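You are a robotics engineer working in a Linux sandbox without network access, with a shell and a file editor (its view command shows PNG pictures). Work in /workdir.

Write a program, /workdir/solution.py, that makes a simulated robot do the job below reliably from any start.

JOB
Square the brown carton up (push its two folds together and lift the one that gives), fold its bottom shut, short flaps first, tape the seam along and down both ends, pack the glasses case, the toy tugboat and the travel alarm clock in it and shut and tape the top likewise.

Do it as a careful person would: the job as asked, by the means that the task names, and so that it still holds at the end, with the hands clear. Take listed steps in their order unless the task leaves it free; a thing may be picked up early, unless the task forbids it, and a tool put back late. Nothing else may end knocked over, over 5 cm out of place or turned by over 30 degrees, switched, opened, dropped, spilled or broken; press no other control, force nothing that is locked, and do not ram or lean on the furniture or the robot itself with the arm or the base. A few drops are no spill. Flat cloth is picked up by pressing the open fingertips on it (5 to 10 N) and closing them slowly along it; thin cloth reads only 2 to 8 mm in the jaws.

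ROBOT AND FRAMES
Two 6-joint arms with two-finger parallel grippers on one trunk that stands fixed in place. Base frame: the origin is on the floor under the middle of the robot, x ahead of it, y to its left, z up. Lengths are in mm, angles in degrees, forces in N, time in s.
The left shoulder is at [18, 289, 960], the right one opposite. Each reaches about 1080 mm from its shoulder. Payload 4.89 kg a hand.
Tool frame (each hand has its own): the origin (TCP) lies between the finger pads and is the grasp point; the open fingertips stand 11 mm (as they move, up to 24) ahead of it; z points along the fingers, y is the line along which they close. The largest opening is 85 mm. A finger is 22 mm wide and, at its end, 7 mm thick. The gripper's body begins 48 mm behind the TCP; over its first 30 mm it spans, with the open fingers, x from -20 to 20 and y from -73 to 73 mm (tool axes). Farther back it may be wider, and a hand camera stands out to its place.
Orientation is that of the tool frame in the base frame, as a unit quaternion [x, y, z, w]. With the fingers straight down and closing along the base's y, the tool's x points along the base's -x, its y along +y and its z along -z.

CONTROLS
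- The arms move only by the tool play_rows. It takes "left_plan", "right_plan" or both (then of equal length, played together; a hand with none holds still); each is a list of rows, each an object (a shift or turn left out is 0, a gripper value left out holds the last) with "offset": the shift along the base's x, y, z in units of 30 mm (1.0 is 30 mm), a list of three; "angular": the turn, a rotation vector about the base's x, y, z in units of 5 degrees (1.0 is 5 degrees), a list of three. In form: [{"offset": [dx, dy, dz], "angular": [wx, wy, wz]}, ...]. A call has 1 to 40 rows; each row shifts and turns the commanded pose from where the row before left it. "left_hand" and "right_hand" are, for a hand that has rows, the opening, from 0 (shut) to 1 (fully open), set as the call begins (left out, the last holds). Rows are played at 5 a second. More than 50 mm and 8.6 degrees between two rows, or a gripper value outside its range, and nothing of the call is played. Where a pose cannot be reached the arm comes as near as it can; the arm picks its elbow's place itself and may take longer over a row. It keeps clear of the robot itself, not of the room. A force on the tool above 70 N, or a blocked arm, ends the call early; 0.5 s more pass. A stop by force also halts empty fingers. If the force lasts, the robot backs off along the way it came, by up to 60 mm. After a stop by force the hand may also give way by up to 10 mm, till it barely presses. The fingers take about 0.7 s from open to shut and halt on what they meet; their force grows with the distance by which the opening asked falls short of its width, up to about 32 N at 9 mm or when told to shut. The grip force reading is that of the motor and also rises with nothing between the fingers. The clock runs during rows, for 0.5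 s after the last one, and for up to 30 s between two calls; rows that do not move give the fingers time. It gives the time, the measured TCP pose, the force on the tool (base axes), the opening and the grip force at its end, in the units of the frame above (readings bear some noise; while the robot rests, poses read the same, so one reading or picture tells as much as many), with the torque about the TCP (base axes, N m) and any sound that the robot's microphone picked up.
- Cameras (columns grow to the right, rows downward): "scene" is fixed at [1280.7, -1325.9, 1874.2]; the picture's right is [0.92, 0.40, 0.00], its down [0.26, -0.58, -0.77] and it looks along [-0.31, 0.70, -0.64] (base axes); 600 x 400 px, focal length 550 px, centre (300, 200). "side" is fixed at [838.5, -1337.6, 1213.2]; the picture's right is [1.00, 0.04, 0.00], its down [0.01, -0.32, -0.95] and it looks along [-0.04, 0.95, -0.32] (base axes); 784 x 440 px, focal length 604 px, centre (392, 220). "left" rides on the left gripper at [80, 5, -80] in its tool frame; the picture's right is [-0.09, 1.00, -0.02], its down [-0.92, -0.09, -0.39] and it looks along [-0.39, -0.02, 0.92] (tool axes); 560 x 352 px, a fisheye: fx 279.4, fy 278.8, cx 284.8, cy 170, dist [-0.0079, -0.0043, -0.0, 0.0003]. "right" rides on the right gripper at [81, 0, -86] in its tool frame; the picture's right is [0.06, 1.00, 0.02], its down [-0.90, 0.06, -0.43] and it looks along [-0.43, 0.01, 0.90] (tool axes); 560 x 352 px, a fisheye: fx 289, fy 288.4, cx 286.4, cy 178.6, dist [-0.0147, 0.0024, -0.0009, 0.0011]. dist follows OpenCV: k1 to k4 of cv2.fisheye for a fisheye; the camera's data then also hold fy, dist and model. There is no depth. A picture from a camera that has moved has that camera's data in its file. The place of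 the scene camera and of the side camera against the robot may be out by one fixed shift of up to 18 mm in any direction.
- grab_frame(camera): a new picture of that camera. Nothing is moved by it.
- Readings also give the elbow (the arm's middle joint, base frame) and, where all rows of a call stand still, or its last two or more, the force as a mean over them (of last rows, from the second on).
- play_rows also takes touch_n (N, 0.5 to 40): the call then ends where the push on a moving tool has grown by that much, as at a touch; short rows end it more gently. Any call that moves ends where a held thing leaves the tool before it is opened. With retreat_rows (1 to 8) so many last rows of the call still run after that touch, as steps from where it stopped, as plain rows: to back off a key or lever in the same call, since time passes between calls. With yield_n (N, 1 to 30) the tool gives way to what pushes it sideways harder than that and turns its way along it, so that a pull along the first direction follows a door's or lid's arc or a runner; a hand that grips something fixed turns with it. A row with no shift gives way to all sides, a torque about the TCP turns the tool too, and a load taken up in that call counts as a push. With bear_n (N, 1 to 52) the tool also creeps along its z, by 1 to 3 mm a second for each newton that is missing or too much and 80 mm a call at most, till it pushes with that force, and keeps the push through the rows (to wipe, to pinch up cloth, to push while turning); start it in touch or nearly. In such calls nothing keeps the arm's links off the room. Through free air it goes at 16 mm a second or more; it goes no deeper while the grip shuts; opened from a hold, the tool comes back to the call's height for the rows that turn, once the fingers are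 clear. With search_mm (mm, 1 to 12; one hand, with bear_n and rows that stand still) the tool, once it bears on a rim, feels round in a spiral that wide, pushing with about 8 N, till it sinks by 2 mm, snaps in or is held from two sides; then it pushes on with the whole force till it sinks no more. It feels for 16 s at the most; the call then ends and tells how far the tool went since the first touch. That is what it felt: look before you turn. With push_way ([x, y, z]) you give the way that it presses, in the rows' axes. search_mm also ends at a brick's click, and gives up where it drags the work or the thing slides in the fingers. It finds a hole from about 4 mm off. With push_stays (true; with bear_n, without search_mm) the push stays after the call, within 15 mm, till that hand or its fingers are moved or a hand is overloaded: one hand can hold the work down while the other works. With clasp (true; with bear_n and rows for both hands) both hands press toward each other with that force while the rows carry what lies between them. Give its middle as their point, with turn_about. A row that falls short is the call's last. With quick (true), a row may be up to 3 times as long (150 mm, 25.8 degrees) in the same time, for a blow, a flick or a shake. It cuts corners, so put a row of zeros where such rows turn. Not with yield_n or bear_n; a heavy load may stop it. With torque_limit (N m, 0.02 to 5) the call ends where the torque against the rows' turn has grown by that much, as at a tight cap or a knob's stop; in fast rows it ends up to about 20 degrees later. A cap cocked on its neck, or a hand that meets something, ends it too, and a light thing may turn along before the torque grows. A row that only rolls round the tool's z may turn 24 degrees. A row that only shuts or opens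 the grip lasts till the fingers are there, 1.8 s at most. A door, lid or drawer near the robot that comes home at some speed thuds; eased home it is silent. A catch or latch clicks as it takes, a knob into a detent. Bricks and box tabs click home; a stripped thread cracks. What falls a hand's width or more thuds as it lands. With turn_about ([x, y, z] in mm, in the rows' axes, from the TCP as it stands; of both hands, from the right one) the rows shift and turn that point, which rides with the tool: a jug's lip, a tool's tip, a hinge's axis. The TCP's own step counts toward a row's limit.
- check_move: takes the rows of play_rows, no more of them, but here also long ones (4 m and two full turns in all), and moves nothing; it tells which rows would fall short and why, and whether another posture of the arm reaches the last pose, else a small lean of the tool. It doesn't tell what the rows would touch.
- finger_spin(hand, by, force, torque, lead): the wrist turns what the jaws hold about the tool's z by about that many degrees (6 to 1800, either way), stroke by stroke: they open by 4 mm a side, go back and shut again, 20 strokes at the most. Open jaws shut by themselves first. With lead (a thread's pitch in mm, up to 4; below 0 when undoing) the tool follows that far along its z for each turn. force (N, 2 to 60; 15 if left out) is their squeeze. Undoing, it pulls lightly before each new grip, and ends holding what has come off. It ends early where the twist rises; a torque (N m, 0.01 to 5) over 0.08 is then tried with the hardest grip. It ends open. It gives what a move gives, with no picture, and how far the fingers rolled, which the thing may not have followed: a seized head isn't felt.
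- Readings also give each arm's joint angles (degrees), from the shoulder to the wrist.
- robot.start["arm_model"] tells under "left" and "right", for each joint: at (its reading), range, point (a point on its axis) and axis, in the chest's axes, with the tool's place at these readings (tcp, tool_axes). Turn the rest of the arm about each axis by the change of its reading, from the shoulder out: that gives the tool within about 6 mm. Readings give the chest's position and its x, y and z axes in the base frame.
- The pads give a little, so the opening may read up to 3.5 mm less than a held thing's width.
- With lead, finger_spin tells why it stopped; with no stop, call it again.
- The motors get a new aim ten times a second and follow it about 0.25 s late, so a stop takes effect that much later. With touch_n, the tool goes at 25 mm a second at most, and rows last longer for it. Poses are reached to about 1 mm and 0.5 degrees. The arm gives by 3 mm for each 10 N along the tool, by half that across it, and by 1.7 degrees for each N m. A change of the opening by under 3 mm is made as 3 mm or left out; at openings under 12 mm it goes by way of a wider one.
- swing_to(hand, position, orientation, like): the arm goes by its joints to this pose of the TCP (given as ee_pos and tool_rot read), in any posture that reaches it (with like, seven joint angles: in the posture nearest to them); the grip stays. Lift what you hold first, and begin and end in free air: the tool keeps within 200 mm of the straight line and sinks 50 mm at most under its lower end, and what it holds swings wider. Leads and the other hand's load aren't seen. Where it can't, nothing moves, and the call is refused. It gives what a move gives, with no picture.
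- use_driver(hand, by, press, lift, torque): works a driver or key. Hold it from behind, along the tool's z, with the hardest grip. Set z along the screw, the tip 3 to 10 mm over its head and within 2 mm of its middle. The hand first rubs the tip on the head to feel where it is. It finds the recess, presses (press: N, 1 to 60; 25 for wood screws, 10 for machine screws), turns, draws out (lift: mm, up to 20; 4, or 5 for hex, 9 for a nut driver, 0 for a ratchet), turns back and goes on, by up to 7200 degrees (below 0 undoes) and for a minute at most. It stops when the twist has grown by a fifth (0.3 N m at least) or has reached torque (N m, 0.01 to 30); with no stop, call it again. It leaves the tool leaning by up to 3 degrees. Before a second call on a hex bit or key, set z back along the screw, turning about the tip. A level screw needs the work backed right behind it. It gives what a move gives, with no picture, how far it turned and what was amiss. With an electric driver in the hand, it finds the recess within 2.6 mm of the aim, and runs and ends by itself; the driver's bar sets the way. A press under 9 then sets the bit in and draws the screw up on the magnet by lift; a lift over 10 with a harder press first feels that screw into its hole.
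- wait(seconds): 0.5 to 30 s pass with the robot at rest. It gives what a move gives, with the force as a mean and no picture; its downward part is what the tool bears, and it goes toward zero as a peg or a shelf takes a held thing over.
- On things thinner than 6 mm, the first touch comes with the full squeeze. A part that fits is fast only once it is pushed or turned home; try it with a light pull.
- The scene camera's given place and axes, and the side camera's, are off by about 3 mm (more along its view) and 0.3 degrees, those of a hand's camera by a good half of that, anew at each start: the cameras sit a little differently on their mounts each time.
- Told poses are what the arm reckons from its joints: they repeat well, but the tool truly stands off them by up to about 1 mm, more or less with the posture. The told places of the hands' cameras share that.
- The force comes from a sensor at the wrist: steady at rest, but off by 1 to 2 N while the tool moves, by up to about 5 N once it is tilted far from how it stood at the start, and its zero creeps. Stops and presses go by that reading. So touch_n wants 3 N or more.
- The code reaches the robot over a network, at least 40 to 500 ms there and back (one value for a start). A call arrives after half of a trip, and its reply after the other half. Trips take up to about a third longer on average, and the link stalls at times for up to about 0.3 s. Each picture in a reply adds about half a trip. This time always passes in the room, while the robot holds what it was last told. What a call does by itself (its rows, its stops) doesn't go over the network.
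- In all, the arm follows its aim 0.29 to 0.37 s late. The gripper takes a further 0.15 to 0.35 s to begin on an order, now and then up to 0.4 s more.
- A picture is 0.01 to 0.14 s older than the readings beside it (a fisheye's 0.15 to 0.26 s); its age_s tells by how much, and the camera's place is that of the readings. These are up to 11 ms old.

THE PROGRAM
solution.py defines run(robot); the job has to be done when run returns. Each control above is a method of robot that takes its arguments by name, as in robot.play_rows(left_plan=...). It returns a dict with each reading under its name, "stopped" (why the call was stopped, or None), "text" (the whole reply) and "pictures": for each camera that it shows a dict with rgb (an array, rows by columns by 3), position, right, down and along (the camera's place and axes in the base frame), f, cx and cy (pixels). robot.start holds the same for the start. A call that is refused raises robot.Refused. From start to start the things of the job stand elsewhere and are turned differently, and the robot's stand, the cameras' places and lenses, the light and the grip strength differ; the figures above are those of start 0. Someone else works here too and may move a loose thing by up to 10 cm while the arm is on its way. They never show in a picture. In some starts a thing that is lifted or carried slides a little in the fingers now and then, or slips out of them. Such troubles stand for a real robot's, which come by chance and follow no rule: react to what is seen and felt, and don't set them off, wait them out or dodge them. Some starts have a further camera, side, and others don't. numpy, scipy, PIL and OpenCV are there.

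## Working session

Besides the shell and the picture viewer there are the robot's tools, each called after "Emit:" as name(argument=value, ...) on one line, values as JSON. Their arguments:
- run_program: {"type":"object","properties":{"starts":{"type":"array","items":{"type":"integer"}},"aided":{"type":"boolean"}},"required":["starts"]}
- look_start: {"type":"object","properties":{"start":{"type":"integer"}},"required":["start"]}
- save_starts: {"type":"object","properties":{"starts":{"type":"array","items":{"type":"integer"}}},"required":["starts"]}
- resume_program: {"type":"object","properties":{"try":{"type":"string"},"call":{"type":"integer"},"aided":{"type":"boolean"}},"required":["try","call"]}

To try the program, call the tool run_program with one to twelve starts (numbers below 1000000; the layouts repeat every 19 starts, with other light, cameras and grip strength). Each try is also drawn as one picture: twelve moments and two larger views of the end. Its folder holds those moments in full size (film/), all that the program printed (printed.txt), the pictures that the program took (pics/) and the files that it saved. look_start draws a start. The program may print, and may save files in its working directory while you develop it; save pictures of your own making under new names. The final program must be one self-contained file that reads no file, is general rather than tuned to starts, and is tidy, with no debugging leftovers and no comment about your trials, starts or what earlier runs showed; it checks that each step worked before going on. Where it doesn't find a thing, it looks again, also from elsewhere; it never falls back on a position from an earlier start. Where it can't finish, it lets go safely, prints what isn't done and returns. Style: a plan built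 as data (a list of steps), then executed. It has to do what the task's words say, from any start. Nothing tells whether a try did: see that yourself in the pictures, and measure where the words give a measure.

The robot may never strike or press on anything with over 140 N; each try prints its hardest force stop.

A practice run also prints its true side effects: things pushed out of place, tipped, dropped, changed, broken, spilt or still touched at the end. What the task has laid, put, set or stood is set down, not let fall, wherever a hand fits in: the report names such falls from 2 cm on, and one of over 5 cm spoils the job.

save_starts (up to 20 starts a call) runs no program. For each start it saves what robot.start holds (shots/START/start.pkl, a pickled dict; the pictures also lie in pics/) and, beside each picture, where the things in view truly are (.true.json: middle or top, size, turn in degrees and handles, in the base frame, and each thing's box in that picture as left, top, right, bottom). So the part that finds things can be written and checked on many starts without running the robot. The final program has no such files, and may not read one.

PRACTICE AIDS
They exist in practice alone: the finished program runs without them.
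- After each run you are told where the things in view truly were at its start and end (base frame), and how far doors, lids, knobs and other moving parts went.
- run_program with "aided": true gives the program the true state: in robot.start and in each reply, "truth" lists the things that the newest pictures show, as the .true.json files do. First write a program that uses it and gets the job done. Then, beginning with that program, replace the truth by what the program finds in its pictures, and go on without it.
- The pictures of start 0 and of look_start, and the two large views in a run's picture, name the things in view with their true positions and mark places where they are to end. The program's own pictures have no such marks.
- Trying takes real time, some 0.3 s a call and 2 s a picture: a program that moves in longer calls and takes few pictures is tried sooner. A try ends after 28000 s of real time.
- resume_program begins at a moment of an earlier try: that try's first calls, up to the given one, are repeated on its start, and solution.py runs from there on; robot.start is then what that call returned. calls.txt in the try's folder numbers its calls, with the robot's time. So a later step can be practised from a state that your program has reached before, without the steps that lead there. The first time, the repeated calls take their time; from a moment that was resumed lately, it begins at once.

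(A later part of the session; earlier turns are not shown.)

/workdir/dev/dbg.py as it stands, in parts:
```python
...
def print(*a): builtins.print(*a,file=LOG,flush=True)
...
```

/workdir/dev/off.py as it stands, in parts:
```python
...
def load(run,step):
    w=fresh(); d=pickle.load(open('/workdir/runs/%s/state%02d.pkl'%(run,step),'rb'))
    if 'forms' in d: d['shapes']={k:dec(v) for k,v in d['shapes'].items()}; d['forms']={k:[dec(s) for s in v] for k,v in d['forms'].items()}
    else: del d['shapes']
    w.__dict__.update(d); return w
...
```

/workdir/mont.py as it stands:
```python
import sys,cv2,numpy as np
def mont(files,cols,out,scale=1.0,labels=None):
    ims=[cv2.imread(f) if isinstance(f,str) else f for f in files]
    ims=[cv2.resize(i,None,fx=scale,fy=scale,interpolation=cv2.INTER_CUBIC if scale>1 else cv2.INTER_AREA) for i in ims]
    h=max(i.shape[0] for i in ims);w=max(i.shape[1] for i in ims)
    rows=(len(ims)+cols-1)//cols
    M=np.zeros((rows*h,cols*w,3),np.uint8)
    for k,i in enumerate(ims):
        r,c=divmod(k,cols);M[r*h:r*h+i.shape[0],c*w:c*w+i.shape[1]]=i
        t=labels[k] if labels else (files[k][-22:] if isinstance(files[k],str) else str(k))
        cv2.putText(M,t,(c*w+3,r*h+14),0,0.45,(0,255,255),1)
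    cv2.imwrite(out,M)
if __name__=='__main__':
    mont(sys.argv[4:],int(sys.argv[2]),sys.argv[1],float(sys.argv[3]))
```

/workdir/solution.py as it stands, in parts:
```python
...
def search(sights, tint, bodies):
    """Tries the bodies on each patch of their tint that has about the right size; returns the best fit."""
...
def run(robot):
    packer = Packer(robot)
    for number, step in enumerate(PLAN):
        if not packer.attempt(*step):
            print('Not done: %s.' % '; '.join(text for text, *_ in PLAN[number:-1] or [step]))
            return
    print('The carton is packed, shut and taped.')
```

View /tmp/a.png

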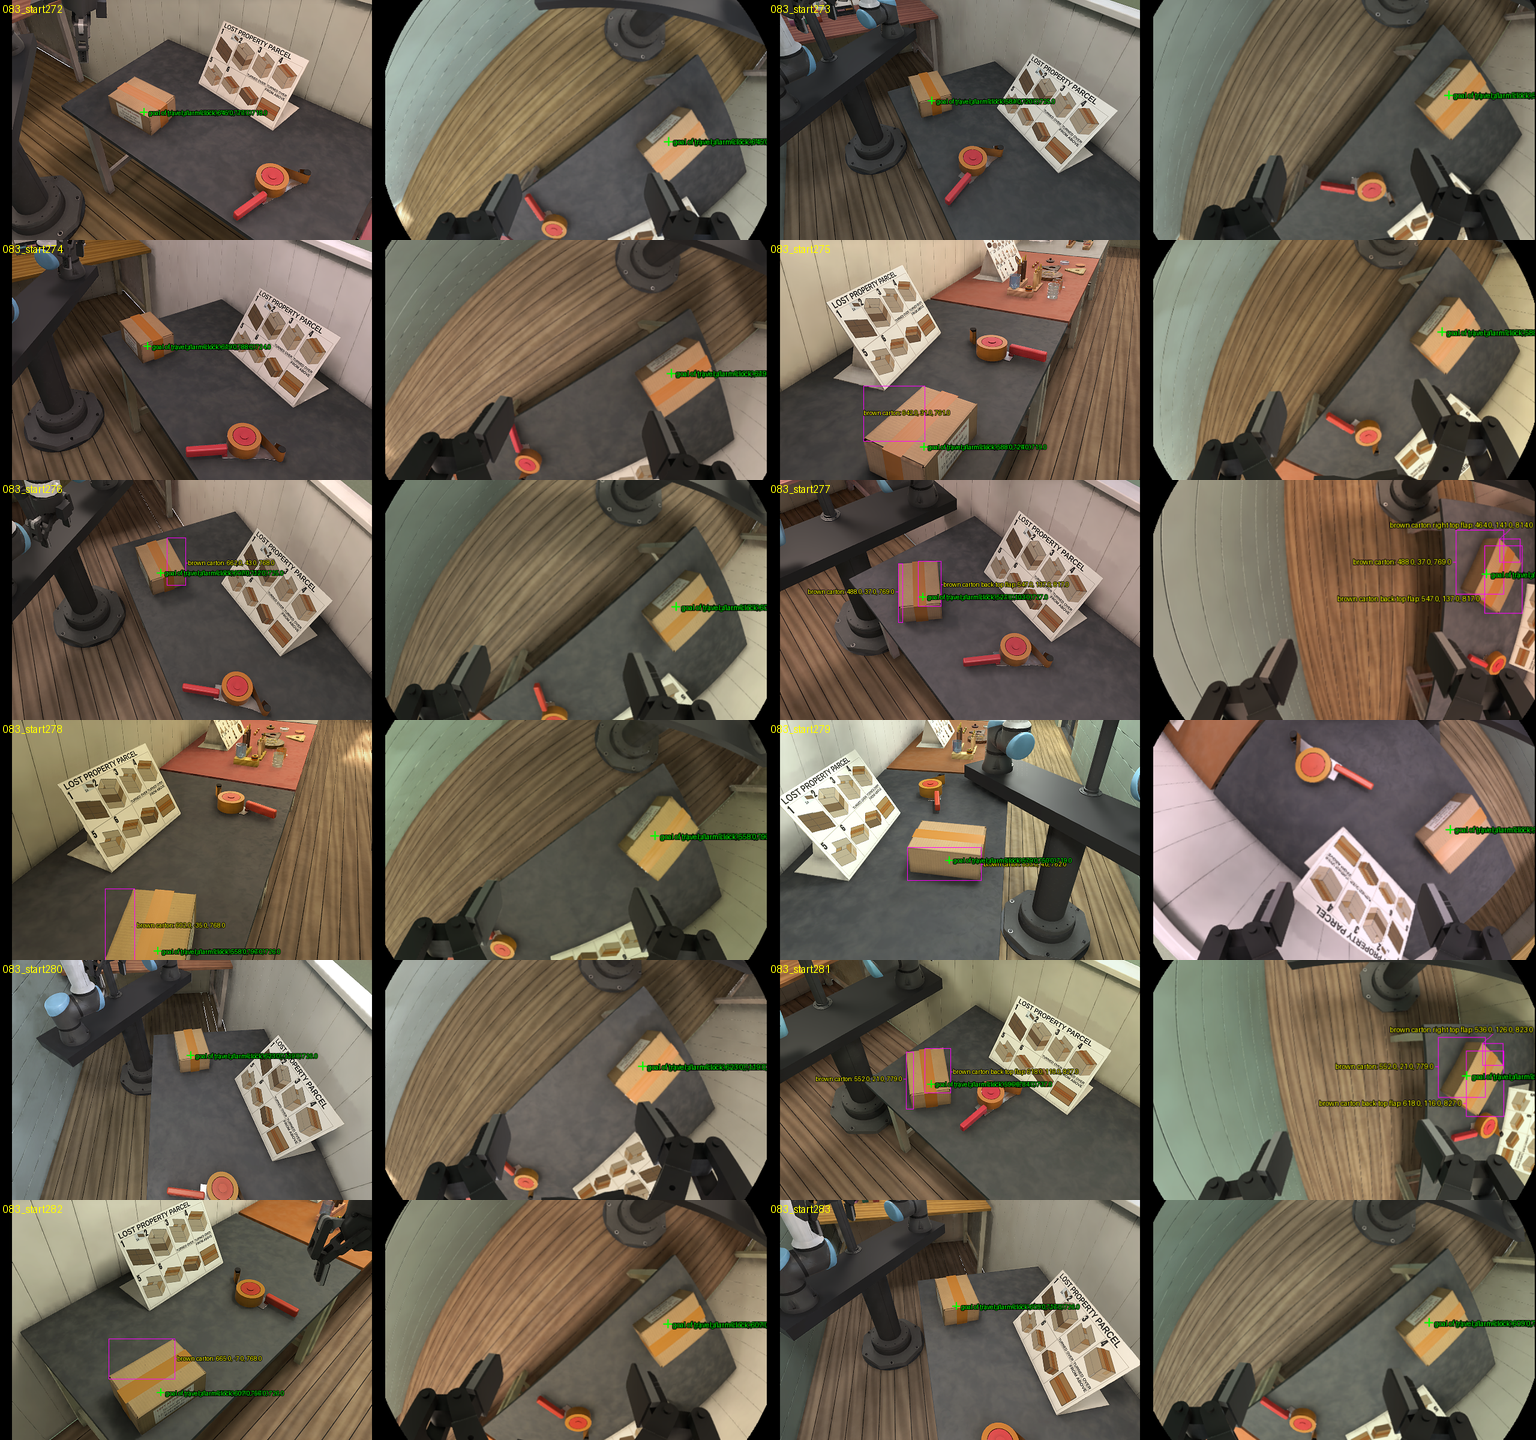

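```bash
cd /workdir; for s in 276 282; do grep -n -i -E "stop|left the" runs/083_start$s/calls.txt | cut -c1-110 | head -5; done; python3 - <<'E'
import glob,json,numpy as np,subprocess,re
out=[]
for s,z in ((281,729),(282,718)):
    F=sorted(glob.glob('runs/083_start%d/pics/*.json'%s),key=lambda f:int(re.search(r'pics/(\d+)',f).group(1))); sel=[]
    c={281:(596,84),282:(607,-57)}[s]
    for f in F:
        j=json.load(open(f)); p=np.array(j['position']); a=np.array(j['along'])
        tilt=np.degrees(np.arccos(-a[2])); d=np.linalg.norm(p[:2]-c)
        if 33<tilt<68 and 200<d<360 and p[2]-z<360 and (np.array(c)-p[:2])@a[:2]>0.7*d*np.linalg.norm(a[:2]): sel.append(f[:-5]+'.png')
    print(s,[x.split('/')[-1] for x in sel]); out+=sel[-4:]
subprocess.run(['python3','mont.py','/tmp/a.png','4','0.6']+out)
E
```

```text
281 ['320_left.png', '321_right.png', '339_left.png', '340_right.png', '472_right.png', '474_right.png', '481_left.png', '501_left.png', '584_left.png', '585_right.png', '703_right.png', '705_right.png']
282 ['176_left.png', '197_left.png', '198_right.png', '268_right.png', '270_left.png', '320_right.png', '322_left.png', '456_right.png', '459_right.png', '465_left.png', '486_left.png', '573_left.png', '574_right.png', '652_right.png', '654_right.png', '740_right.png', '742_right.png']
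```

View /tmp/a.png

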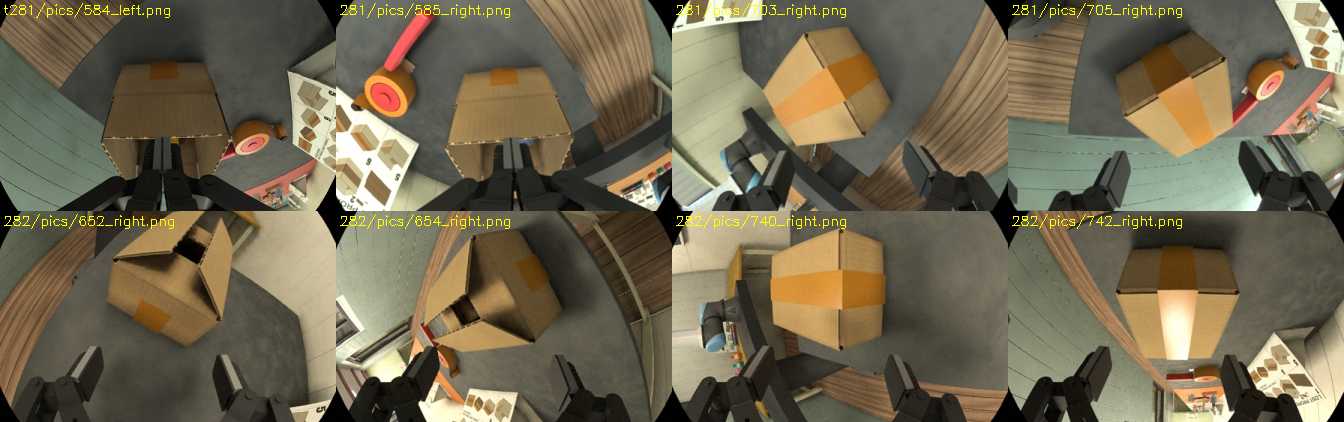

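```bash
cd /workdir && cmp solution.py bak/083/solution.py && echo final-in-place; grep -n -E "#|open\(|import " solution.py | cut -c1-120; grep -n -i -E "\b(trial|layout|debug|earlier run)" solution.py | head; python3 - <<'E'
import glob,re,subprocess
def pics(s,a,b):
    F=sorted(glob.glob('runs/083_start%d/pics/*.png'%s),key=lambda f:int(re.search(r'pics/(\d+)',f).group(1)))
    return [f for f in F if a<=int(re.search(r'pics/(\d+)',f).group(1))<=b]
A=pics(276,20,85); B=pics(282,271,345); print(len(A),len(B))
subprocess.run(['python3','mont.py','/tmp/a.png','6','0.42']+A[:18]+B[:12])
E
```

```text
final-in-place
5:import collections
6:import contextlib
7:import itertools
8:import math
9:import re
11:import cv2
12:import numpy as np
13:from scipy.optimize import minimize
14:from scipy.spatial.transform import Rotation
29:# ---------------------------------------------------------------- poses
110:# ---------------------------------------------------------------- arm model
233:    def is_open(a, b):
243:    trees, chain = [[(start, 0)], [(goal, 0)]], [start, goal] if is_open(start, goal) else None
251:            if is_open(tree[k][0], target):
264:        if is_open(a, b):
269:# ---------------------------------------------------------------- moving the arms
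416:# ---------------------------------------------------------------- seeing
614:# ---------------------------------------------------------------- the things, each in a frame that lies on the tabl
707:# ---------------------------------------------------------------- manoeuvres: lists of moves in a thing's frame
1049:# The variants among which the roomiest is chosen.
1060:# ---------------------------------------------------------------- finding the things
1267:# ---------------------------------------------------------------- judging and making manoeuvres
1426:# ---------------------------------------------------------------- laying out the work
1778:# ---------------------------------------------------------------- the steps of the job
11 13
```

View /tmp/a.png

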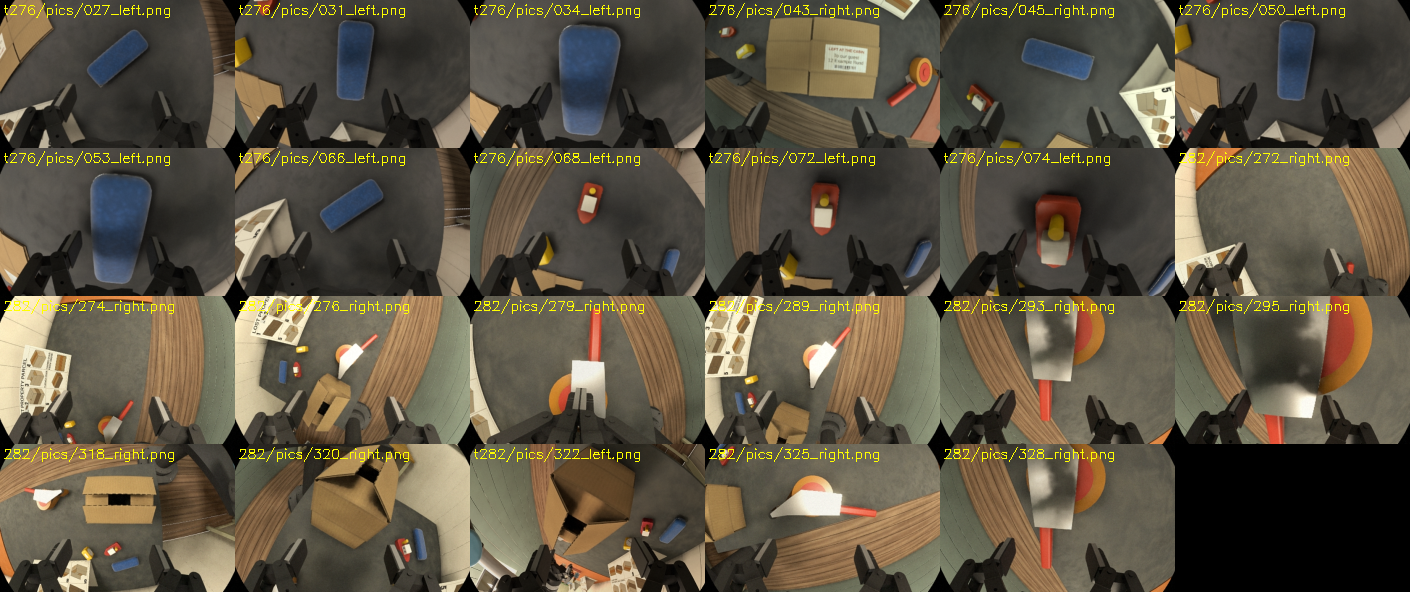

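```bash
cd /workdir; cmp solution.py runs/083_start272/solution.py && python3 -m py_compile solution.py && echo "solution.py is the file that ran on starts 272-283"
```

```text
solution.py is the file that ran on starts 272-283
```

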